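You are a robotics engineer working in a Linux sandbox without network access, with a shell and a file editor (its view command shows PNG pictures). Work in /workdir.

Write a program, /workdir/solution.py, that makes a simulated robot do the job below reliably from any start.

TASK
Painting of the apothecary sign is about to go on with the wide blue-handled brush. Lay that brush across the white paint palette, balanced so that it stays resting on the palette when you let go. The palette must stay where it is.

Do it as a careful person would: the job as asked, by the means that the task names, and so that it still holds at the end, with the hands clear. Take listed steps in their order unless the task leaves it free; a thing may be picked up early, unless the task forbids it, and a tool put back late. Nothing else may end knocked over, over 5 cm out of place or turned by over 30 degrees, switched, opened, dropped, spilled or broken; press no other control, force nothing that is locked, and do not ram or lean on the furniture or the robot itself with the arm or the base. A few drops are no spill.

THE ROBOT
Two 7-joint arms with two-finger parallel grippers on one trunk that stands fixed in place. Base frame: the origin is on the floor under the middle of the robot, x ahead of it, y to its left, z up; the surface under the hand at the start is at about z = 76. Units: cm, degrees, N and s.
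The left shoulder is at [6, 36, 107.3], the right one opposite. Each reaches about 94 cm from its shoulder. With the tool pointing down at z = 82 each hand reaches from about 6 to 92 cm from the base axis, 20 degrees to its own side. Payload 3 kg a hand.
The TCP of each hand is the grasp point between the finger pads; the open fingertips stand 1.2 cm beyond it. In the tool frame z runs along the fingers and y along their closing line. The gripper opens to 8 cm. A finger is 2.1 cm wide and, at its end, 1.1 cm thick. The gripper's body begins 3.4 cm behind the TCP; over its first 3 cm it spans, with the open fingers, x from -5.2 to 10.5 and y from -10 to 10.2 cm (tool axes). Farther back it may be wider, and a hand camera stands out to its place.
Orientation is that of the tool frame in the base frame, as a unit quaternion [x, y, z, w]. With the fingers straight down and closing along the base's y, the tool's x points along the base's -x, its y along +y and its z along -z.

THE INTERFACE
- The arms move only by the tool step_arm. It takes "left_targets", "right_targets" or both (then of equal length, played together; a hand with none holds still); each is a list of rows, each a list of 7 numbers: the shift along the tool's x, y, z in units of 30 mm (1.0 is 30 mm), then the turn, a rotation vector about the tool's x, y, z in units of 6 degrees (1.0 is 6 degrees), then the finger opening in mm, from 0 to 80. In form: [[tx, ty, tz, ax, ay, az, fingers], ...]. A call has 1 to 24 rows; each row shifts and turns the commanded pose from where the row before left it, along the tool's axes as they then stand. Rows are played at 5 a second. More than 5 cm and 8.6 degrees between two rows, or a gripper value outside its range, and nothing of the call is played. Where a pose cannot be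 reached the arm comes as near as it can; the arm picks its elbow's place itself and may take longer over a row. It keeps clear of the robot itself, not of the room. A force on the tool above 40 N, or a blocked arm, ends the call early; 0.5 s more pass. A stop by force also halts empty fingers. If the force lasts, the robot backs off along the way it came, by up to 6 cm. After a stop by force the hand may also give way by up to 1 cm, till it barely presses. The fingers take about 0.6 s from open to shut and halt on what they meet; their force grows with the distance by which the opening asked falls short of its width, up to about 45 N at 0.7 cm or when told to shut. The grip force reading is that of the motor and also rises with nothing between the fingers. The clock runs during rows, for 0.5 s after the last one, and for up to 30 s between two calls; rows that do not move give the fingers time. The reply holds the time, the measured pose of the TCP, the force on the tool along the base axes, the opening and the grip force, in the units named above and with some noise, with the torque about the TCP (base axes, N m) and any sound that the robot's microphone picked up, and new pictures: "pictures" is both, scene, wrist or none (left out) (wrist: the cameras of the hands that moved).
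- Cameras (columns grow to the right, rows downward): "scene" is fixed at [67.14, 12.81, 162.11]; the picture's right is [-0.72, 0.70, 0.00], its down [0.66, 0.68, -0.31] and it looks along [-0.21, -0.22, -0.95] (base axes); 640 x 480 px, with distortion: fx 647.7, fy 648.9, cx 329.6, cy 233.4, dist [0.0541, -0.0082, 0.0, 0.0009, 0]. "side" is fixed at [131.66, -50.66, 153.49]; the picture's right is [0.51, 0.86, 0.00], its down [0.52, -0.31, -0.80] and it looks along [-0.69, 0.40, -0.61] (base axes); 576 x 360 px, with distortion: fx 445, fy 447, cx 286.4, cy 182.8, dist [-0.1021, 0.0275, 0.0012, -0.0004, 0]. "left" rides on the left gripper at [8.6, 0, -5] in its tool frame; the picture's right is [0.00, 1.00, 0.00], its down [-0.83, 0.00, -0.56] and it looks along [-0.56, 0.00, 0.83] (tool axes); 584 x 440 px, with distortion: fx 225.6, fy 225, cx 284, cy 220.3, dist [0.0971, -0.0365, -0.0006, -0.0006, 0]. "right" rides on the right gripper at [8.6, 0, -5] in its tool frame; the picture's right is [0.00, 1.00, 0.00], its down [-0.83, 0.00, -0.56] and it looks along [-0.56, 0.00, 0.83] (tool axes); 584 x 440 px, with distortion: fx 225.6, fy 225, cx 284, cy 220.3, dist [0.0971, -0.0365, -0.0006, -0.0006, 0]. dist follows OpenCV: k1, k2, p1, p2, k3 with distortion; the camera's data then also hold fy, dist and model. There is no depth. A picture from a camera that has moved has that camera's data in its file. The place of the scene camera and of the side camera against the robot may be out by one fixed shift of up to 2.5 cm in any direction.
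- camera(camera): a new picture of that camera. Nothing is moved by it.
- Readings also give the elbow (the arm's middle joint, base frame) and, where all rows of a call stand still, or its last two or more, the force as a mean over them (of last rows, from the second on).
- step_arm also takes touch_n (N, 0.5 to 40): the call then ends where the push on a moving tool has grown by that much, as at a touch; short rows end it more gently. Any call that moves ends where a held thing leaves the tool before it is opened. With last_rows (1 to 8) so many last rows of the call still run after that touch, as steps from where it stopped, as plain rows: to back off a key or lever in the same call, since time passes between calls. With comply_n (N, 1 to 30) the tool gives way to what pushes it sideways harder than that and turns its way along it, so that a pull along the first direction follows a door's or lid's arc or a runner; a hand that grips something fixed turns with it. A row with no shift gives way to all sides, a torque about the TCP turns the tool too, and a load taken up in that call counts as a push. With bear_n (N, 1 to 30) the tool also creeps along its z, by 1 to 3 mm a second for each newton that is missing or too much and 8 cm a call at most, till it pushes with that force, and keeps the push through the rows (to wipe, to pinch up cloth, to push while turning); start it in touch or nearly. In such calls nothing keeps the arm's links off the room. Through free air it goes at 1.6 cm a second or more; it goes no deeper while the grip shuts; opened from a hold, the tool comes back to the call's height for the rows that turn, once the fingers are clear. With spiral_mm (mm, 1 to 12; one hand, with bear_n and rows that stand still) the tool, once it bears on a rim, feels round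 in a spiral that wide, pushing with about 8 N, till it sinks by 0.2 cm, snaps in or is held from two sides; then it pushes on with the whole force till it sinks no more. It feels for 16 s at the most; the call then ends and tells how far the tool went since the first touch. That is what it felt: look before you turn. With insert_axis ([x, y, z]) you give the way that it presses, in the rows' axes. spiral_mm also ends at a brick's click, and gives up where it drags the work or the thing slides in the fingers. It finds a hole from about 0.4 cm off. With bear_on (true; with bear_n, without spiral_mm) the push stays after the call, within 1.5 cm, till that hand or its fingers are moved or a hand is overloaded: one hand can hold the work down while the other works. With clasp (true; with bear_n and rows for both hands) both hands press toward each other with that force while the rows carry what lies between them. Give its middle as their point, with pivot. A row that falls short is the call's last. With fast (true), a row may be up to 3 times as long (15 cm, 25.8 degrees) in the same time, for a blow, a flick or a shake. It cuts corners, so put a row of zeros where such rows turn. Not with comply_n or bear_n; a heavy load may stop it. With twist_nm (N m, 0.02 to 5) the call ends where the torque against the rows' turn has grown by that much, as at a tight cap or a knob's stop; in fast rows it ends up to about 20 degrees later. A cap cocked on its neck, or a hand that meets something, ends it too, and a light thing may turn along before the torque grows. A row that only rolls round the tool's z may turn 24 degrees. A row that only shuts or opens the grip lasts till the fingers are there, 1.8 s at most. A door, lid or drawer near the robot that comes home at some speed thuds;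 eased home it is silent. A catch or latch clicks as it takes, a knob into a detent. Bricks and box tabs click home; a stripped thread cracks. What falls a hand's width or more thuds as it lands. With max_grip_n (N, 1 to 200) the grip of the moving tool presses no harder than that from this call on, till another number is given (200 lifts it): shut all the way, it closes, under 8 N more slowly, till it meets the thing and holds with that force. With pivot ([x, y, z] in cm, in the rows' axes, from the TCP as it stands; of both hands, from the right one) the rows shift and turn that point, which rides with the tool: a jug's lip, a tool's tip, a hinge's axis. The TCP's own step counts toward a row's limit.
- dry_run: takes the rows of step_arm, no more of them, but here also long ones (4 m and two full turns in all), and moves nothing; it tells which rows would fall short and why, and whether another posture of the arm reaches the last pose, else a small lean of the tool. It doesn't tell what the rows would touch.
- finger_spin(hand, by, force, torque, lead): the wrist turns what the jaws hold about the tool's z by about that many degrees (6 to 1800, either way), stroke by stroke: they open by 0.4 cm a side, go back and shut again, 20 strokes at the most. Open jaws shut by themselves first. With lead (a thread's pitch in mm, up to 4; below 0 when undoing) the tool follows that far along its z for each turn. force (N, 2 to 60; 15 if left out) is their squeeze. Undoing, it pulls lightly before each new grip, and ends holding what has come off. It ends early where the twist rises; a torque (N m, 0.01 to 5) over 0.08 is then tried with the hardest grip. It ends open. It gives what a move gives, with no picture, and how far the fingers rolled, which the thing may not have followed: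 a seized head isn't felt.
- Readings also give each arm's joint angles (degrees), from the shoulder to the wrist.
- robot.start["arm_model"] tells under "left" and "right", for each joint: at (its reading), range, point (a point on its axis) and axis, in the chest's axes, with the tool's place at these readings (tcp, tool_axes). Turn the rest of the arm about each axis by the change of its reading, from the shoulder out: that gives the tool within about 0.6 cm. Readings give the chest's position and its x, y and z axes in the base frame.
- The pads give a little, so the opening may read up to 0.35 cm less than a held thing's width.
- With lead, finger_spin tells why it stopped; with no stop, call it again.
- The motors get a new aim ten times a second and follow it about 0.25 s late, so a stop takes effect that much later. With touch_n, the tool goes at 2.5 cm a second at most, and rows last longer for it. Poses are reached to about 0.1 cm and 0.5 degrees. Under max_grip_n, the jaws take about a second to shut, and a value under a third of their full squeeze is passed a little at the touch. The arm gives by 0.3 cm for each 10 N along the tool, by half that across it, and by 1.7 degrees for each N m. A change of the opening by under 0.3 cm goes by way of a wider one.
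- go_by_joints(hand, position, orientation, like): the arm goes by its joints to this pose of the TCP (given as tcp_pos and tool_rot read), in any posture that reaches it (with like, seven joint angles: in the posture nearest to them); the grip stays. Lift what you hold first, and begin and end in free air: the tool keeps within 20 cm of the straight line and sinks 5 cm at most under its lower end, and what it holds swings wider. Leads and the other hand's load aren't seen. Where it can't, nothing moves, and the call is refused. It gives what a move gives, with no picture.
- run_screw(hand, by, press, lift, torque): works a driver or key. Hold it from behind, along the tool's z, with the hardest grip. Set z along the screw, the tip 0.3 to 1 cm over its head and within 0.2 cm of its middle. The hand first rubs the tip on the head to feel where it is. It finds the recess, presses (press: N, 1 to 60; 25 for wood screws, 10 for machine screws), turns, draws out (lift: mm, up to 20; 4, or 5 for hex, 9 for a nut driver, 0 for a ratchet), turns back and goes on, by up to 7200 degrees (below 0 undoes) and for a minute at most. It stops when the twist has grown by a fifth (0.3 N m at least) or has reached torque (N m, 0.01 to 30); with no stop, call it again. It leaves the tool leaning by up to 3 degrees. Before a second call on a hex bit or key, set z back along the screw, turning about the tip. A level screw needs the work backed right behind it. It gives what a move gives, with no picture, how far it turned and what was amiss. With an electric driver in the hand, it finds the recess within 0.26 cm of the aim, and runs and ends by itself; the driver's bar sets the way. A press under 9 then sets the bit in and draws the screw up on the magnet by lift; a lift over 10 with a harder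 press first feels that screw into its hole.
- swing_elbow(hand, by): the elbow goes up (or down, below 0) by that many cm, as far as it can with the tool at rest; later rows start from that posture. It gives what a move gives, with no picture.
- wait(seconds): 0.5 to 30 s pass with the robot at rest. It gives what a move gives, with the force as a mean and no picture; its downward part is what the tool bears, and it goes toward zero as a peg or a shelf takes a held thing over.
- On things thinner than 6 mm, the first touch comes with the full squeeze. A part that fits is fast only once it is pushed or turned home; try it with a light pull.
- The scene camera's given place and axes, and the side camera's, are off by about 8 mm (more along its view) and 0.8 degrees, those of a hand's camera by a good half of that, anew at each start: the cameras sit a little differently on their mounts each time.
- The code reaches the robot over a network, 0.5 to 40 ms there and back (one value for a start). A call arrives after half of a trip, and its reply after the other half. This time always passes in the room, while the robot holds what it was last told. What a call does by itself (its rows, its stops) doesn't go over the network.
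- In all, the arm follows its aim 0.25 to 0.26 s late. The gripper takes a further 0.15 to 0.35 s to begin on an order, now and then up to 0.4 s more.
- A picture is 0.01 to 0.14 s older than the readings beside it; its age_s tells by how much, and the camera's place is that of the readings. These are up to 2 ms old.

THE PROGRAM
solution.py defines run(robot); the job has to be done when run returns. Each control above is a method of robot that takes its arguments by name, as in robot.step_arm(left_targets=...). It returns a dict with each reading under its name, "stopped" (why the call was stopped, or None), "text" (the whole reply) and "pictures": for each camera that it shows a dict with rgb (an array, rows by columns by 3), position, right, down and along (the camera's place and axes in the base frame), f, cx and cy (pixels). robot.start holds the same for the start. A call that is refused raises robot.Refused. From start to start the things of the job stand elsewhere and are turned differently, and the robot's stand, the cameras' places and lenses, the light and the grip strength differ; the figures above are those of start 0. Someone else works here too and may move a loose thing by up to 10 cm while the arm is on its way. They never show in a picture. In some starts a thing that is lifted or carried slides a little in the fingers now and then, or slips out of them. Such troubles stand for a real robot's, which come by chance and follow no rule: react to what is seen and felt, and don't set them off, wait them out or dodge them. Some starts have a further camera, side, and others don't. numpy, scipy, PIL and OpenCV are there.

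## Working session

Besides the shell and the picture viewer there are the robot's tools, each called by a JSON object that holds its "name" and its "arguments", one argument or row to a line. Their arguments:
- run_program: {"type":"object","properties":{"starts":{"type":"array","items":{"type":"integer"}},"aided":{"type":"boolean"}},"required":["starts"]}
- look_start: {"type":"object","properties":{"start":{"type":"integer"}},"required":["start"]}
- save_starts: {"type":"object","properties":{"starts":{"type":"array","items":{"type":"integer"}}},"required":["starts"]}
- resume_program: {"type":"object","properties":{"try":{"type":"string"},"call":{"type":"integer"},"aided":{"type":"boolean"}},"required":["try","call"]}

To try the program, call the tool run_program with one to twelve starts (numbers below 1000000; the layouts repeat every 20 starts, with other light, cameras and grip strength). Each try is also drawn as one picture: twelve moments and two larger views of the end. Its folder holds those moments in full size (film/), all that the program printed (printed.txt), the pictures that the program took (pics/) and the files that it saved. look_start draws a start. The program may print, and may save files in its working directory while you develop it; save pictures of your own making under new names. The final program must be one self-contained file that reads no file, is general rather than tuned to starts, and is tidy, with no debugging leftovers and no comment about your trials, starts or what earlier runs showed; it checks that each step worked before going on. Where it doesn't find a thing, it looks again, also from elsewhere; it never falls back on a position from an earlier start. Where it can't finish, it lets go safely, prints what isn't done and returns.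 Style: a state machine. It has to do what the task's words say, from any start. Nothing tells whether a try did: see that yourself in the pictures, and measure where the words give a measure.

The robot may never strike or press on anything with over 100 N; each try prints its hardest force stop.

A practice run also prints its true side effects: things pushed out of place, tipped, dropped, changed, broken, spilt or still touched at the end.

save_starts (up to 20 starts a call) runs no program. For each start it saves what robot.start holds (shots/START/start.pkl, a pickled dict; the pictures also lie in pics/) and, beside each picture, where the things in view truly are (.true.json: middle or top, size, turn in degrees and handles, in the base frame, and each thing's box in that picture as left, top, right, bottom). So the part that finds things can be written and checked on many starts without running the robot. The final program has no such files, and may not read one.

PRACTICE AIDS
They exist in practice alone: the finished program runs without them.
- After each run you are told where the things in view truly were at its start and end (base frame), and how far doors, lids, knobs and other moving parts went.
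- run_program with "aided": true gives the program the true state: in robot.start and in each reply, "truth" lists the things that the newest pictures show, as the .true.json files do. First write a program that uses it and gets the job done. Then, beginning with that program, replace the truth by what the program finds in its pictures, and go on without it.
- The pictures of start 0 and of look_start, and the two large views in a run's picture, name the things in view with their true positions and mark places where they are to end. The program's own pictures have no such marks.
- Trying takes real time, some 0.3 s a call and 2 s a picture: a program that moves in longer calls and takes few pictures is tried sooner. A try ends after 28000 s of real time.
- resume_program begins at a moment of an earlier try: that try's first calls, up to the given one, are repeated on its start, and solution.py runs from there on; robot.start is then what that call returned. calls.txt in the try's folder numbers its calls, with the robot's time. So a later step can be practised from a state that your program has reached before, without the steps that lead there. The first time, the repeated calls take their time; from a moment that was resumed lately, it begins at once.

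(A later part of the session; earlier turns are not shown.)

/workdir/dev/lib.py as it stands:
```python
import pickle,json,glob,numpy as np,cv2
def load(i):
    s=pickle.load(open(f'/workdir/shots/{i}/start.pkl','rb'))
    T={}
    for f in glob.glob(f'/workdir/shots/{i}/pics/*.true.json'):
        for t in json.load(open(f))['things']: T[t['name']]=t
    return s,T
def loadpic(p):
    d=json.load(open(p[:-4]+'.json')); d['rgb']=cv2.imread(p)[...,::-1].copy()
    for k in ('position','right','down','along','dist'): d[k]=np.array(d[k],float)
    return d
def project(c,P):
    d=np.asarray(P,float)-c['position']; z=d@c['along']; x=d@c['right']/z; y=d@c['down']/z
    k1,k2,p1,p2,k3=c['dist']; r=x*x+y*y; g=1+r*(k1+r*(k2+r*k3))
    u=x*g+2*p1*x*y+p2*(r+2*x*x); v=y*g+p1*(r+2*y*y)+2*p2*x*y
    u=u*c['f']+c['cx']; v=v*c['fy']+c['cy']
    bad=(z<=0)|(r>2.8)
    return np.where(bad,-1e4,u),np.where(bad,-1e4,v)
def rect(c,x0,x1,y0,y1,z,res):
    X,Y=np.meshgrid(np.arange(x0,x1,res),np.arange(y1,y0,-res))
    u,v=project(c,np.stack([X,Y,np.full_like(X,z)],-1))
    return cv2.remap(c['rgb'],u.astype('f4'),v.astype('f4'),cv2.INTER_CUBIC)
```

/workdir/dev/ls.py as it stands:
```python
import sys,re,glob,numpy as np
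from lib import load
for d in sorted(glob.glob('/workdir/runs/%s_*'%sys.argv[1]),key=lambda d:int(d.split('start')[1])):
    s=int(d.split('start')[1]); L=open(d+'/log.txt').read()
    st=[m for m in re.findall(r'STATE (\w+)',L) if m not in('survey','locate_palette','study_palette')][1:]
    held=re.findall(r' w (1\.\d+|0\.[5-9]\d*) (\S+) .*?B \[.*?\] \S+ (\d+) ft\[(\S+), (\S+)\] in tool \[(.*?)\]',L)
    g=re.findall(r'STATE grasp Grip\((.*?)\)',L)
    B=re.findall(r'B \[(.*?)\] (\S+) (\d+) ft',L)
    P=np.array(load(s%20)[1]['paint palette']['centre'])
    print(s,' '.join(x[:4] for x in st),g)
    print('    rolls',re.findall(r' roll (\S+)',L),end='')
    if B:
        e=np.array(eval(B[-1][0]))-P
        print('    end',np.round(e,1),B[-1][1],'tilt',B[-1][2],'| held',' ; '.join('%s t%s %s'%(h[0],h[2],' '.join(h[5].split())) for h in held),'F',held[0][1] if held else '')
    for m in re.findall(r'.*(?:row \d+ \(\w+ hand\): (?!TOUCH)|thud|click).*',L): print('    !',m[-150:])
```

{"name": "run_program", "arguments": {
  "starts": [32,36,21,23],
  "aided": true
}}

```text
start 32: the program ran to its end; ended at 124 s after 114 calls; force stops 0; side effects: none; picture: runs/023_start32/film.png
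truly, at the start (base frame, cm): varnish brush middle [55.8, 3.7, 76.7], turned 80.0 degrees; paint palette middle [79.3, -3.8, 76.6], turned -90.0 degrees; tube cap middle [54.8, 24.2, 78.4], turned 93.0 degrees; lamp black paint tube middle [63.1, 24.6, 77.3], turned 93.0 degrees; tube cap middle [55.3, 34.5, 78.4], turned 87.0 degrees; antique gold paint tube middle [63.6, 34.0, 77.3], turned 87.0 degrees; tube cap middle [54.3, 41.3, 78.4], turned 92.0 degrees; copper paint tube middle [62.6, 41.7, 77.3], turned 92.0 degrees; terry rag middle [65.7, -7.0, 76.9]; apothecary sign middle [73.6, -31.1, 76.6], turned -90.0 degrees; tube cap middle [54.8, 50.0, 78.4], turned 90.0 degrees; felt sheet middle [76.0, -31.7, 76.1]; olive green paint tube middle [63.1, 50.0, 77.3], turned 90.0 degrees; flat paint brush middle [58.8, -49.6, 76.7], turned 63.0 degrees; tube cap middle [62.7, -52.5, 78.4], turned 92.0 degrees; felt scrap middle [84.0, 8.6, 77.2]
truly, at the end (base frame, cm): varnish brush middle [41.1, -1.9, 76.7], turned 120.0 degrees; paint palette middle [79.3, -3.8, 76.6], turned -90.0 degrees; tube cap middle [54.3, 41.3, 78.4], turned 92.0 degrees; tube cap middle [54.8, 50.0, 78.4], turned 90.0 degrees; tube cap middle [55.3, 34.5, 78.4], turned 87.0 degrees; copper paint tube middle [62.6, 41.7, 77.3], turned 92.0 degrees; flat paint brush middle [58.8, -49.6, 76.7], turned 63.0 degrees; olive green paint tube middle [63.1, 50.0, 77.3], turned 90.0 degrees; tube cap middle [54.8, 24.2, 78.4], turned 93.0 degrees; tube cap middle [62.7, -52.5, 78.4], turned 92.0 degrees; antique gold paint tube middle [63.6, 34.0, 77.3], turned 87.0 degrees; lamp black paint tube middle [63.1, 24.6, 77.3], turned 93.0 degrees; pearl grey paint tube middle [71.0, -52.3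, 77.3], turned 92.0 degrees; apothecary sign middle [73.6, -31.1, 76.6], turned -90.0 degrees
Not done: the brush is not known to rest on the palette; the step 'carry' keeps failing.

start 36: the program ran to its end; ended at 118 s after 76 calls; force stops 0; side effects: none; picture: runs/023_start36/film.png
truly, at the start (base frame, cm): varnish brush middle [50.8, 2.5, 76.7], turned 84.0 degrees; paint palette middle [74.3, -8.8, 76.6], turned -90.0 degrees; lamp black paint tube middle [58.1, 19.6, 77.3], turned 93.0 degrees; tube cap middle [49.8, 19.2, 78.4], turned 93.0 degrees; antique gold paint tube middle [58.6, 29.0, 77.3], turned 87.0 degrees; tube cap middle [50.3, 29.5, 78.4], turned 87.0 degrees; terry rag middle [60.7, -12.0, 76.9]; copper paint tube middle [57.6, 36.7, 77.3], turned 92.0 degrees; tube cap middle [49.3, 36.3, 78.4], turned 92.0 degrees; apothecary sign middle [68.6, -36.1, 76.6], turned -90.0 degrees; felt scrap middle [79.0, 3.6, 77.2]; felt sheet middle [71.0, -36.7, 76.1]; olive green paint tube middle [58.1, 45.0, 77.3], turned 90.0 degrees; detail brush middle [78.0, 36.0, 76.3], turned -86.0 degrees; tube cap middle [49.8, 45.0, 78.4], turned 90.0 degrees; flat paint brush middle [53.8, -54.6, 76.7], turned 63.0 degrees
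truly, at the end (base frame, cm): varnish brush middle [74.2, -9.1, 77.9], turned -40.0 degrees; paint palette middle [74.3, -8.8, 76.6], turned -90.0 degrees; tube cap middle [49.8, 45.0, 78.4], turned 90.0 degrees; tube cap middle [49.3, 36.3, 78.4], turned 92.0 degrees; tube cap middle [50.3, 29.5, 78.4], turned 87.0 degrees; olive green paint tube middle [58.1, 45.0, 77.3], turned 90.0 degrees; copper paint tube middle [57.6, 36.7, 77.3], turned 92.0 degrees; flat paint brush middle [53.8, -54.6, 76.7], turned 63.0 degrees; antique gold paint tube middle [58.6, 29.0, 77.3], turned 87.0 degrees; tube cap middle [57.7, -57.5, 78.4], turned 92.0 degrees; tube cap middle [49.8, 19.2, 78.4], turned 93.0 degrees; apothecary sign middle [68.6, -36.1, 76.6], turned -90.0 degrees; pearl grey paint tube middle [66.0, -57.3, 77.3], turned 92.0 degrees; lamp black paint tube middle [58.1, 19.6, 77.3], turned 93.0 degrees; felt sheet middle [71.0, -36.7, 76.1]; terry rag middle [60.7, -12.0, 76.9]
The brush rests across the palette.

start 21: the program ran to its end; ended at 109 s after 79 calls; force stops 0; side effects: none; picture: runs/023_start21/film.png
truly, at the start (base frame, cm): varnish brush middle [56.0, -3.5, 76.7], turned -88.0 degrees; paint palette middle [84.3, -8.8, 76.6], turned -90.0 degrees; tube cap middle [59.8, 19.2, 78.4], turned 93.0 degrees; tube cap middle [60.3, 29.5, 78.4], turned 87.0 degrees; lamp black paint tube middle [68.1, 19.6, 77.3], turned 93.0 degrees; tube cap middle [59.3, 36.3, 78.4], turned 92.0 degrees; antique gold paint tube middle [68.6, 29.0, 77.3], turned 87.0 degrees; copper paint tube middle [67.6, 36.6, 77.3], turned 92.0 degrees; tube cap middle [59.8, 45.0, 78.4], turned 90.0 degrees; olive green paint tube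 middle [68.1, 45.0, 77.3], turned 90.0 degrees; terry rag middle [70.7, -12.0, 76.9]; flat paint brush middle [63.8, -54.6, 76.7], turned 63.0 degrees; apothecary sign middle [78.6, -36.1, 76.6], turned -90.0 degrees; tube cap middle [67.7, -57.5, 78.4], turned 92.0 degrees; felt sheet middle [81.0, -36.7, 76.1]
truly, at the end (base frame, cm): varnish brush middle [84.0, -8.6, 77.9], turned -35.0 degrees; paint palette middle [84.3, -8.8, 76.6], turned -90.0 degrees; tube cap middle [59.8, 45.0, 78.4], turned 90.0 degrees; tube cap middle [59.3, 36.3, 78.4], turned 92.0 degrees; tube cap middle [60.3, 29.5, 78.4], turned 87.0 degrees; copper paint tube middle [67.6, 36.6, 77.3], turned 92.0 degrees; olive green paint tube middle [68.1, 45.0, 77.3], turned 90.0 degrees; flat paint brush middle [63.8, -54.6, 76.7], turned 63.0 degrees; tube cap middle [59.8, 19.2, 78.4], turned 93.0 degrees; antique gold paint tube middle [68.6, 29.0, 77.3], turned 87.0 degrees; tube cap middle [67.7, -57.5, 78.4], turned 92.0 degrees; lamp black paint tube middle [68.1, 19.6, 77.3], turned 93.0 degrees; pearl grey paint tube middle [76.0, -57.3, 77.3], turned 92.0 degrees; apothecary sign middle [78.6, -36.1, 76.6], turned -90.0 degrees
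The brush rests across the palette.

start 23: the program ran to its end; ended at 115 s after 84 calls; force stops 0; side effects: none; picture: runs/023_start23/film.png
truly, at the start (base frame, cm): varnish brush middle [56.6, 9.7, 76.7], turned -169.0 degrees; paint palette middle [79.3, -8.8, 76.6], turned -90.0 degrees; tube cap middle [55.3, 29.5, 78.4], turned 87.0 degrees; antique gold paint tube middle [63.6, 29.0, 77.3], turned 87.0 degrees; tube cap middle [54.3, 36.3, 78.4], turned 92.0 degrees; tube cap middle [54.8, 19.2, 78.4], turned 93.0 degrees; copper paint tube middle [62.6, 36.7, 77.3], turned 92.0 degrees; lamp black paint tube middle [63.1, 19.6, 77.3], turned 93.0 degrees; tube cap middle [54.8, 45.0, 78.4], turned 90.0 degrees; olive green paint tube middle [63.1, 45.0, 77.3], turned 90.0 degrees; terry rag middle [65.7, -12.0, 76.9]; apothecary sign middle [73.6, -36.1, 76.6], turned -90.0 degrees; detail brush middle [83.0, 36.0, 76.3], turned -86.0 degrees; felt sheet middle [76.1, -36.7, 76.1]; lattice medallion middle [92.1, -20.3, 76.2], turned -90.0 degrees; letter y middle [93.6, -23.1, 76.2], turned -90.0 degrees
truly, at the end (base frame, cm): varnish brush middle [79.4, -9.1, 77.9], turned -40.0 degrees; paint palette middle [79.3, -8.8, 76.6], turned -90.0 degrees; tube cap middle [54.8, 45.0, 78.4], turned 90.0 degrees; tube cap middle [54.3, 36.3, 78.4], turned 92.0 degrees; tube cap middle [55.3, 29.5, 78.4], turned 87.0 degrees; olive green paint tube middle [63.1, 45.0, 77.3], turned 90.0 degrees; copper paint tube middle [62.6, 36.7, 77.3], turned 92.0 degrees; flat paint brush middle [58.8, -54.6, 76.7], turned 63.0 degrees; antique gold paint tube middle [63.6, 29.0, 77.3], turned 87.0 degrees; tube cap middle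 [62.7, -57.5, 78.4], turned 92.0 degrees; tube cap middle [54.8, 19.2, 78.4], turned 93.0 degrees; lamp black paint tube middle [63.1, 19.6, 77.3], turned 93.0 degrees; apothecary sign middle [73.6, -36.1, 76.6], turned -90.0 degrees; pearl grey paint tube middle [71.0, -57.3, 77.3], turned 92.0 degrees; felt sheet middle [76.1, -36.7, 76.1]
The brush rests across the palette.
```

```bash
cd /workdir/dev; python3 ls.py 023 | sed 's/rolls \[\]//' | cut -c1-260
```

```text
21 chan aim chan aim reac retr aim aim reac gras lift carr line lowe chec fini ['-2.00 l15']
        end [-0.3  0.2  1.3] -35.0 tilt 0 | held 1.28 t7 1.6 0. 1.4 ; 1.27 t10 1.6 0.1 1.5 ; 1.27 t10 1.6 0. 1.5 ; 1.27 t10 1.6 0. 1.5 ; 1.27 t10 1.6 0. 1.4 F 36.5
23 chan aim reac gras lift reco chan aim reac gras lift reco aim reac gras lift carr line lowe chec fini ['-2.00 l0', '-1.00 l0', '-3.00 l0']
        end [ 0.1 -0.3  1.3] -40.0 tilt 0 | held 1.25 t0 2.3 0. 0.8 ; 1.29 t1 1.1 0. 0.7 ; 1.24 t32 3.3 -0. 0.6 ; 1.24 t32 3.2 -0. 0.6 ; 1.19 t17 3.3 0. 0.7 ; 1.19 t17 3.3 0. 0.7 ; 1.19 t18 3.3 0. 0.7 F 36.9
    !   #45 60.7 r [60.03, 9.99, 84.29] q7 37.5 w 0.01 27.2 fz -0.2  row 8 (right hand): the held thing left the tool 
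32 chan aim reac gras lift set_ put_ reco chan aim reac retr aim aim reac gras lift carr carr carr carr carr carr carr carr carr carr carr carr carr carr let_ put_ ['-2.00 l0', '-2.00 l0']
        end [-27.9   2.3   7.2] 90.0 tilt 1 | held 1.31 t0 1.9 -0. 0.6 ; 1.31 t1 1.9 -0. 0.7 ; 1.31 t1 1.9 -0. 0.7 ; 1.25 t1 2. 0. 0.7 ; 1.25 t1 2. -0. 0.7 ; 1.25 t1 2. -0. 0.7 F 33.9
36 chan aim reac gras lift set_ put_ reco chan aim reac gras lift carr line lowe chec fini ['-2.00 l0', '-2.00 l0']
        end [-0.1 -0.3  1.3] -40.0 tilt 0 | held 1.25 t1 2.1 -0.1 0.7 ; 1.25 t1 2.1 -0. 0.6 ; 1.25 t1 2.1 -0. 0.6 ; 1.28 t0 2. 0. 0.7 ; 1.28 t0 2. -0. 0.7 ; 1.27 t1 2. 0. 0.7 ; 1.27 t1 2. 0. 0.7 ; 1.27 t1 2. -0. 0.7 F 22.2
```

```bash
cd /workdir; ls; ls dev; wc -l dev/vision.py dev/arms.py dev/job.py; cat runs/023_start32/log.txt | cut -c1-220 | tail -80
```

```text
__pycache__
dev
pics
runs
shots
solution.py
start0
a.png
arms.py
arms_v2.py
arms_v3.py
arms_v4.py
build.sh
cal1.py
cal2.py
cal3.py
cal4.py
cal5.py
clut.py
control.py
control_v1.py
ed.py
heldstat.pkl
heldstat.py
hook_droop.py
hook_drop.py
hook_rag.py
hook_relay.py
hook_roll.py
job.py
job_v2.py
job_v3.py
job_v4.py
lib.py
logtail.py
ls.py
lsrag.sh
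m0.png
m1.png
m1.py
m2.png
m2.py
m3.png
m3.py
m4.png
m4.py
m5.py
motion.py
q1.py
q2.py
q3.py
q4.py
r1.py
r2.py
reach2.py
rl.py
sol.py
summ.py
t1.py
tuft_reg.pkl
tuft_reg.py
v.png
vision.py
vision_v1.py
vision_v2.py
vision_v3.py
zerr.py
  374 dev/vision.py
  211 dev/arms.py
  443 dev/job.py
 1028 total
       sight_brush Sight(L10.8 b1)
       fit_brush Brush(51.0 -1.5 76.7 y90 p0.0) 0.12
  #63 90.6 r [51.27, 0.52, 85.6] q7 -192.0 w 7.96 0.0 fz 0.4   
  #64 90.6 r [51.27, 0.52, 85.6] q7 -192.0 w 7.96 0.0 fz 0.4 | B [51.4, -1.4, 76.7] 90.0 0 ft[76.0, 77.4] in tool [-1.9  0.1  8.9]  (pic)
       sight_brush Sight(L10.7 b1)
       fit_brush Brush(51.2 -1.6 76.3 y90 p0.1) 0.12
       fit_brush Brush(51.3 -1.5 76.7 y90 p0.0) 0.07
       lying_brush Brush(51.3 -1.5 76.7 y90 p0.0)
   dry right hand would fall short: row 12, 13, 14 (row 12: joint 1, 7 at its end (1 is at the shoulder); short by 0.2 cm and 12.0 degrees; another posture o
  #67 92.4 r [51.11, -3.51, 81.34] q7 -191.9 w 2.64 0.0 fz 0.3   
STATE reach_down Grip(-2.00 l0) Brush(43.8 3.6 76.7 y90 p0.0)
  #68 95.7 r [51.15, -3.48, 78.01] q7 -190.5 w 2.64 0.1 fz -0.1   
  #69 98.2 r [51.18, -3.44, 77.31] q7 -190.3 w 2.64 0.1 fz 0.7   
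  #70 98.2 r [51.18, -3.44, 77.31] q7 -190.3 w 2.64 0.1 fz 0.7 | B [51.4, -1.4, 76.7] 90.0 0 ft[76.0, 77.4] in tool [2.  0.2 0.6]  (pic)
       track_brush Brush(51.4 -1.4 76.7 y90 p0.0)
  #71 99.4 r [51.48, -3.44, 77.36] q7 -190.7 w 2.64 0.0 fz -0.2   
STATE grasp Grip(-2.00 l0) Brush(43.8 3.6 76.7 y90 p0.0)
  #72 100.9 r [51.48, -3.43, 77.36] q7 -190.7 w 1.25 33.9 fz 0.8   
  #73 100.9 r [51.48, -3.43, 77.36] q7 -190.7 w 1.25 33.9 fz 0.8 | B [51.5, -1.4, 76.7] 90.0 1 ft[75.9, 77.5] in tool [2.  0.  0.7]  (pic)
       track_brush Brush(51.6 -1.4 76.7 y90 p0.0)
STATE lift Grip(-2.03 l0) Brush(43.8 3.6 76.7 y90 p0.0)
  #74 103.0 r [51.44, -3.51, 84.51] q7 -193.2 w 1.25 33.9 fz -0.1   
  #75 103.0 r [51.44, -3.51, 84.51] q7 -193.2 w 1.25 33.9 fz -0.1 | B [51.4, -1.5, 83.8] 90.0 1 ft[83.0, 84.6] in tool [ 2.  -0.   0.7]  (pic)
       track_brush Brush(51.6 -1.3 76.7 y90 p0.0)
       has_shifted False
STATE carry Grip(-2.03 l0) Brush(43.8 3.6 76.7 y90 p0.0)
   dry right hand would fall short: row 6 (row 6: joint 1 at its end (1 is at the shoulder); short by 5.5 cm and 0.0 degrees; another posture of the arm reac
   dry right hand would fall short: row 12, 13, 14, 15, 16, 17, 18 (row 12: joint 1, 7 at its end (1 is at the shoulder); short by 0.3 cm and 9.0 degrees; an
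STATE carry Grip(-2.03 l0) Brush(79.4 -4.2 77.9 y-39 p0.0)
   dry right hand would fall short: row 6 (row 6: joint 1 at its end (1 is at the shoulder); short by 4.9 cm and 0.0 degrees; another posture of the arm reac
   dry right hand would fall short: row 12, 13, 14, 15, 16, 17, 18 (row 12: joint 1, 7 at its end (1 is at the shoulder); short by 0.6 cm and 15.0 degrees; a
STATE carry Grip(-2.03 l0) Brush(78.9 -4.6 77.9 y-47 p0.0)
   dry right hand would fall short: row 6 (row 6: joint 1 at its end (1 is at the shoulder); short by 5.5 cm and 0.0 degrees; another posture of the arm reac
   dry right hand would fall short: row 12, 13, 14, 15, 16, 17, 18 (row 12: joint 1, 7 at its end (1 is at the shoulder); short by 0.9 cm and 23.0 degrees; a
STATE carry Grip(-2.03 l0) Brush(78.6 -4.1 77.9 y-55 p0.0)
   dry right hand would fall short: row 6 (row 6: joint 1 at its end (1 is at the shoulder); short by 5.9 cm and 0.0 degrees; another posture of the arm reac
   dry right hand would fall short: row 12, 13, 14, 15, 16, 17, 18 (row 12: joint 1, 7 at its end (1 is at the shoulder); short by 0.1 cm and 3.0 degrees; an
STATE carry Grip(-2.03 l0) Brush(79.3 -3.4 77.9 y-31 p0.0)
   dry right hand would fall short: row 4 (row 4: joint 1 at its end (1 is at the shoulder); short by 6.2 cm and 0.0 degrees; another posture of the arm reac
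   dry right hand would fall short: row 12, 13, 14, 15, 16 (row 12: joint 1, 7 at its end (1 is at the shoulder); short by 1.0 cm and 18.0 degrees; another p
STATE carry Grip(-2.03 l0) Brush(79.4 -4.2 77.9 y1 p0.0)
   dry right hand would fall short: row 12 (row 12: joint 1 at its end (1 is at the shoulder); short by 5.4 cm and 0.0 degrees; another posture of the arm re
   dry right hand would fall short: row 1, 2, 3 (row 1: joint 7 at its end (1 is at the shoulder); short by 4.9 cm and 8.0 degrees; another posture of the ar
STATE carry Grip(-2.03 l0) Brush(78.6 -4.2 77.9 y129 p0.0)
   dry right hand would fall short: row 7 (row 7: joint 1 at its end (1 is at the shoulder); short by 6.1 cm and 0.0 degrees; another posture of the arm reac
   dry right hand would fall short: row 12, 13, 14, 15, 16, 17, 18, 19 (row 12: joint 1, 7 at its end (1 is at the shoulder); short by 0.3 cm and 9.0 degrees
STATE carry Grip(-2.03 l0) Brush(78.9 -4.5 77.9 y-63 p0.0)
   dry right hand would fall short: row 5 (row 5: joint 1 at its end (1 is at the shoulder); short by 5.8 cm and 0.0 degrees; another posture of the arm reac
   dry right hand would fall short: row 12, 13, 14, 15, 16, 17 (row 12: joint 1, 7 at its end (1 is at the shoulder); short by 0.6 cm and 12.0 degrees; anoth
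STATE carry Grip(-2.03 l0) Brush(79.9 -4.4 77.9 y-19 p0.0)
   dry right hand would fall short: row 5 (row 5: joint 1 at its end (1 is at the shoulder); short by 5.7 cm and 0.0 degrees; another posture of the arm reac
   dry right hand would fall short: row 13, 14, 15, 16, 17 (row 13: joint 1, 7 at its end (1 is at the shoulder); short by 1.6 cm and 30.0 degrees; another p
STATE carry Grip(-2.03 l0) Brush(79.4 -4.2 77.9 y-7 p0.0)
   dry right hand would fall short: row 3, 4 (row 3: joint 1 at its end (1 is at the shoulder); short by 5.4 cm and 14.0 degrees; another posture of the arm 
   dry right hand would fall short: row 12, 13, 14, 15, 16 (row 12: joint 1 at its end (1 is at the shoulder); short by 0.6 cm and 10.0 degrees; another post
STATE carry Grip(-2.03 l0) Brush(80.1 -4.5 77.9 y29 p0.0)
   dry right hand would fall short: row 4 (row 4: joint 1 at its end (1 is at the shoulder); short by 7.3 cm and 0.0 degrees; another posture of the arm reac
   dry right hand would fall short: row 12, 13, 14, 15, 16 (row 12: joint 1, 7 at its end (1 is at the shoulder); short by 0.7 cm and 11.0 degrees; another p
STATE carry Grip(-2.03 l0) Brush(79.4 -4.2 77.9 y9 p0.0)
   dry right hand would fall short: row 3, 4 (row 3: joint 1 at its end (1 is at the shoulder); short by 1.1 cm and 3.0 degrees; another posture of the arm r
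   dry right hand would fall short: row 12, 13, 14, 15, 16 (row 12: joint 1, 7 at its end (1 is at the shoulder); short by 0.2 cm and 4.0 degrees; another po
STATE carry Grip(-2.03 l0) Brush(79.9 -4.1 77.9 y17 p0.0)
   dry right hand would fall short: row 12 (row 12: joint 1 at its end (1 is at the shoulder); short by 5.0 cm and 0.0 degrees; another posture of the arm re
   dry right hand would fall short: row 1, 2, 3 (row 1: joint 7 at its end (1 is at the shoulder); short by 3.9 cm and 5.0 degrees; another posture of the ar
STATE carry Grip(-2.03 l0) Brush(78.9 -4.5 77.9 y121 p0.0)
   dry right hand would fall short: row 2, 3 (row 2: joint 1 at its end (1 is at the shoulder); short by 3.9 cm and 9.0 degrees; another posture of the arm r
   dry right hand would fall short: row 12, 13, 14, 15 (row 12: joint 1, 7 at its end (1 is at the shoulder); short by 1.3 cm and 25.0 degrees; another postu
STATE let_go Grip(-2.03 l0) Brush(79.4 -4.2 77.9 y37 p0.0)
STATE put_on_table Grip(-2.03 l0) Brush(79.4 -4.2 77.9 y37 p0.0)
  #104 103.0 r [51.44, -3.51, 84.51] q7 -193.2 w 1.25 33.9 fz -0.1 | B [51.4, -1.5, 83.8] 90.0 1 ft[83.0, 84.6] in tool [ 2.  -0.   0.7]  (pic)
       track_brush Brush(51.6 -1.4 76.7 y90 p0.0)
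       has_shifted False
  #105 107.4 r [51.44, -3.51, 84.51] q7 -193.2 w 1.25 33.8 fz -0.5   
   dry right hand would fall short: row 12, 13 (row 12: joint 1, 7 at its end (1 is at the shoulder); short by 0.5 cm and 12.0 degrees; another posture of th
  #108 109.9 r [38.69, -3.13, 84.5] q7 -207.7 w 0.01 25.0 fz 0.2   
  #109 111.5 r [38.69, -3.13, 84.5] q7 -207.7 w 2.57 0.0 fz 0.2   
  #110 112.5 r [38.69, -3.13, 84.5] q7 -207.7 w 2.57 0.0 fz -0.2   
  #111 114.9 r [38.45, -3.15, 106.14] q7 -209.0 w 2.57 0.1 fz -0.5   
  #113 120.2 r [41.85, -27.83, 105.9] q7 -59.5 w 2.57 0.0 fz -1.0   
  #114 124.1 r [43.95, -42.14, 105.86] q7 19.9 w 2.57 0.0 fz 0.3   
```

```bash
cd /workdir; cat dev/arms.py
```

```text
# -------------------------------------------------------------------- arms

FINGERS_DOWN = Rotation.from_euler("x", 180, degrees=True)
FINGERTIP_CORNER = np.array([1.05, 1.75, 1.2])      # in the tool frame, while the handle is held
FINGER_CLEARANCE = 0.2      # kept between the fingertips and what the brush lies on
PAD_CORNER = np.array([1.05, 4.83, 0.98])           # outer corner of a dark pad, with the fingers wide
CAMERA_OFFSET = 8.6         # hand camera from the TCP, along the tool's x
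WIDE, AJAR, SHUT = 80, 26, 0                        # finger openings in mm
HANDLE_GRIP = (0.7, 1.9)    # finger gap that means the handle is held

CARRY_Z = TABLE_Z + 8.5
HANGING_Z = TABLE_Z + 16.0      # here even a brush that hangs from the fingers is clear of things
VIEW_Z = TABLE_Z + 20.0
HIGH_Z = TABLE_Z + 30.0
TABLE_MIDDLE = (62.0, 0.0)
TABLE_RADIUS = 35.0


@dataclass
class Pose:
    """A hand with its fingers down."""
    position: np.ndarray
    yaw: float              # heading of the camera's side of the hand
    lean: float = 0.0       # fingers tipped toward that side
    bank: float = 0.0       # fingers tipped to the left of it

    @property
    def angles(self):
        return np.array([self.yaw, self.lean, self.bank])

    @property
    def rotation(self):
        return Rotation.from_euler("ZXY", [self.yaw, self.bank, -self.lean], degrees=True) * FINGERS_DOWN

    def at(self, z):
        return replace(self, position=at_height(self.position, z))

    def shifted(self, offset):
        return replace(self, position=self.position + offset)

    def with_fingertips_at(self, z):
        return self.at(z + np.abs(self.rotation.as_matrix()[2]) @ FINGERTIP_CORNER)


@dataclass
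class Grip:
    """How the brush sits in the hand, with the camera over its bristle end."""
    station: float          # where the pads are on the brush
    lean: float             # of the hand while the brush is level

    def pose(self, brush):
        """The hand's pose for taking or leaving the brush as it lies."""
        pose = Pose(brush.point(self.station), brush.yaw, self.lean + brush.pitch)
        return pose.with_fingertips_at(pose.position[2] - BRUSH_RADIUS + FINGER_CLEARANCE)


class Arm:
    def __init__(self, robot, side, readings):
        self.robot, self.side, self.readings = robot, side, readings
        self.opening = WIDE
        self.brightest = 0.0                # of each pixel, in pictures of the wide-open fingers
        self.camera_error = np.zeros(3)     # from the camera's stated place to its true one, in the tool frame
        model = robot.start["arm_model"][side]
        joints, tool_z = np.array(model["point"]), np.array(model["tool_axes"][2])
        self.shoulder = robot.start["chest position"] + joints[1] @ np.array(robot.start["chest axes"])
        self.length = np.linalg.norm(joints[3] - joints[1]) + np.linalg.norm(joints[5] - joints[3])
        hand = model["tcp"] - joints[5]
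        self.hand_length = hand @ tool_z
        self.hand_offset = np.linalg.norm(hand - self.hand_length * tool_z)
        self.roll_sense = np.sign(np.dot(model["axis"][6], tool_z))
        self.roll_range = model["range"][6]
        self.calibrate(robot.start["pictures"][side])

    @property
    def position(self):
        return np.array(self.readings[self.side + "_tcp_pos"])

    @property
    def rotation(self):
        return Rotation.from_quat(self.readings[self.side + "_tool_rot"])

    @property
    def width(self):
        return self.readings[self.side + "_width"]

    @property
    def pose(self):
        """The measured pose, its yaw counted on as the wrist is wound."""
        yaw, bank, pitch = (self.rotation * FINGERS_DOWN.inv()).as_euler("ZXY", degrees=True)
        wound = self.yaw_for_roll(self.position, self.readings[self.side + "_joint angles"][6])
        return Pose(self.position, wound + wrap(yaw - wound), -pitch, bank)

    def look(self):
        """A new picture by the hand camera, its place corrected."""
        picture = self.robot.camera(camera=self.side)["pictures"][self.side]
        self.calibrate(picture)
        return dict(picture, position=picture["position"] + self.rotation.apply(self.camera_error))

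    def calibrate(self, picture):
        """Work out the hand camera's true place from where it sees the corners of the wide-open pads."""
        if self.width < 0.099 * WIDE:
            return
        self.brightest = np.maximum(self.brightest, picture["rgb"].mean(2))
        level = np.log(self.brightest + 40).astype(np.float32)
        y, z = np.meshgrid(np.arange(2.6, 6.4, 0.025), np.arange(-1.5, 2.4, 0.025))
        pad = np.zeros((44, 24), np.float32)
        pattern = np.pad(pad, (0, 8), constant_values=1)
        corners = []
        for side in (-1, 1):
            face = np.dstack([np.full_like(y, PAD_CORNER[0]), side * y, z])
            u, v = project(picture, self.position + face @ self.rotation.as_matrix().T)
            seen = cv2.remap(level, u.astype(np.float32), v.astype(np.float32), cv2.INTER_LINEAR)
            _, match, _, (column, row) = cv2.minMaxLoc(cv2.matchTemplate(seen, pattern, cv2.TM_CCOEFF_NORMED))
            if match < 0.7:
                return
            corners.append(face[row + pad.shape[0], column + pad.shape[1]])
        stated = self.rotation.inv().apply(picture["position"] - self.position)
        scale = 2 * PAD_CORNER[1] / (corners[1][1] - corners[0][1])
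        self.camera_error = PAD_CORNER * [1, 0, 1] - scale * (np.mean(corners, axis=0) - stated) - stated

    def yaw_for_roll(self, position, roll):
        return heading(position - self.shoulder) + 180 - self.roll_sense * roll

    def spare_roll(self, pose):
        """Degrees left to the wrist's nearer stop, with the elbow up."""
        off_middle = wrap(pose.yaw - self.yaw_for_roll(pose.position, np.mean(self.roll_range)))
        return np.ptp(self.roll_range) / 2 - abs(off_middle)

    def spare_reach(self, pose):
        """How much farther the arm could stretch at this pose."""
        fingers = pose.rotation.apply(UP)
        span = pose.position - self.hand_length * fingers - self.shoulder
        along = span @ fingers
        return self.length - np.hypot(along, np.linalg.norm(span - along * fingers) - self.hand_offset)

    def within_reach(self, pose):
        """The pose, drawn toward the shoulder if need be."""
        inward = -direction(heading(pose.position - self.shoulder))
        return pose.shifted(max(0.0, 1.5 - self.spare_reach(pose)) * inward)

    def rows(self, poses, step, turn):
        """Rows that go straight from the present pose through the given ones."""
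        rows, start = [], self.pose
        for goal in poses:
            travel, turning = goal.position - start.position, goal.angles - start.angles
            count = int(max(np.linalg.norm(travel) / step, np.abs(turning).sum() / turn)) + 1
            path = [Pose(start.position + share * travel, *(start.angles + share * turning))
                    for share in np.linspace(0, 1, count + 1)]
            for before, after in zip(path, path[1:]):
                to_tool = before.rotation.inv()
                shift = to_tool.apply(after.position - before.position) / 3.0
                twist = (to_tool * after.rotation).as_rotvec(degrees=True) / 6.0
                rows.append([*shift.tolist(), *twist.tolist(), self.opening])
            start = goal
        return rows

    def route(self, *poses):
        """The poses, their yaws wound so that the arm can pass through them, or None."""
        middle = self.yaw_for_roll(poses[-1].position, np.mean(self.roll_range))
        off_middle = wrap(poses[-1].yaw - middle)
        for last in (middle + off_middle, middle + off_middle - np.copysign(360, off_middle)):
            wound = [replace(pose, yaw=last + wrap(pose.yaw - last)) for pose in poses]
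            try:
                reply = self.robot.dry_run(**{self.side + "_targets": self.rows(wound, 15.0, 30.0)[:24]})
            except self.robot.Refused:
                continue
            if "fall short" not in reply["text"]:
                return wound
        return None

    def play(self, rows, **options):
        """Play rows; tells why they were stopped, or None."""
        for first in range(0, len(rows), 24):
            reply = self.robot.step_arm(**{self.side + "_targets": rows[first:first + 24]}, pictures="none", **options)
            self.readings.update(reply)
            if reply["stopped"]:
                return reply["stopped"]
        return None

    def pause(self, count):
        return [[0.0] * 6 + [self.opening]] * count

    def move(self, *poses, step=3.5, **options):
        return self.play(self.rows(poses, step, 8.0) + self.pause(2), **options)

    def nudge(self, pose, **options):
        """Move to a nearby pose without winding the wrist round."""
        yaw = self.pose.yaw
        return self.move(replace(pose, yaw=yaw + wrap(pose.yaw - yaw)), **options)

    def travel(self, pose):
        """Rise, cross over and come down to a pose; False if the arm can't."""
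        z = max(pose.position[2], min(self.position[2], VIEW_Z))
        if self.position[2] < z - 1:
            self.move(self.pose.at(z))
        route = self.route(pose.at(z), pose)
        return route is not None and not self.move(*route)

    def set_fingers(self, opening):
        self.opening = opening
        self.play(self.pause(3))

    def park(self):
        """Go high up and out to the arm's own side."""
        spot = self.shoulder + [38.0, np.sign(self.shoulder[1]) * 6.0, 0.0]
        if gap(self.position, spot) > 3:
            self.travel(Pose(at_height(spot, HIGH_Z), 180.0))
```

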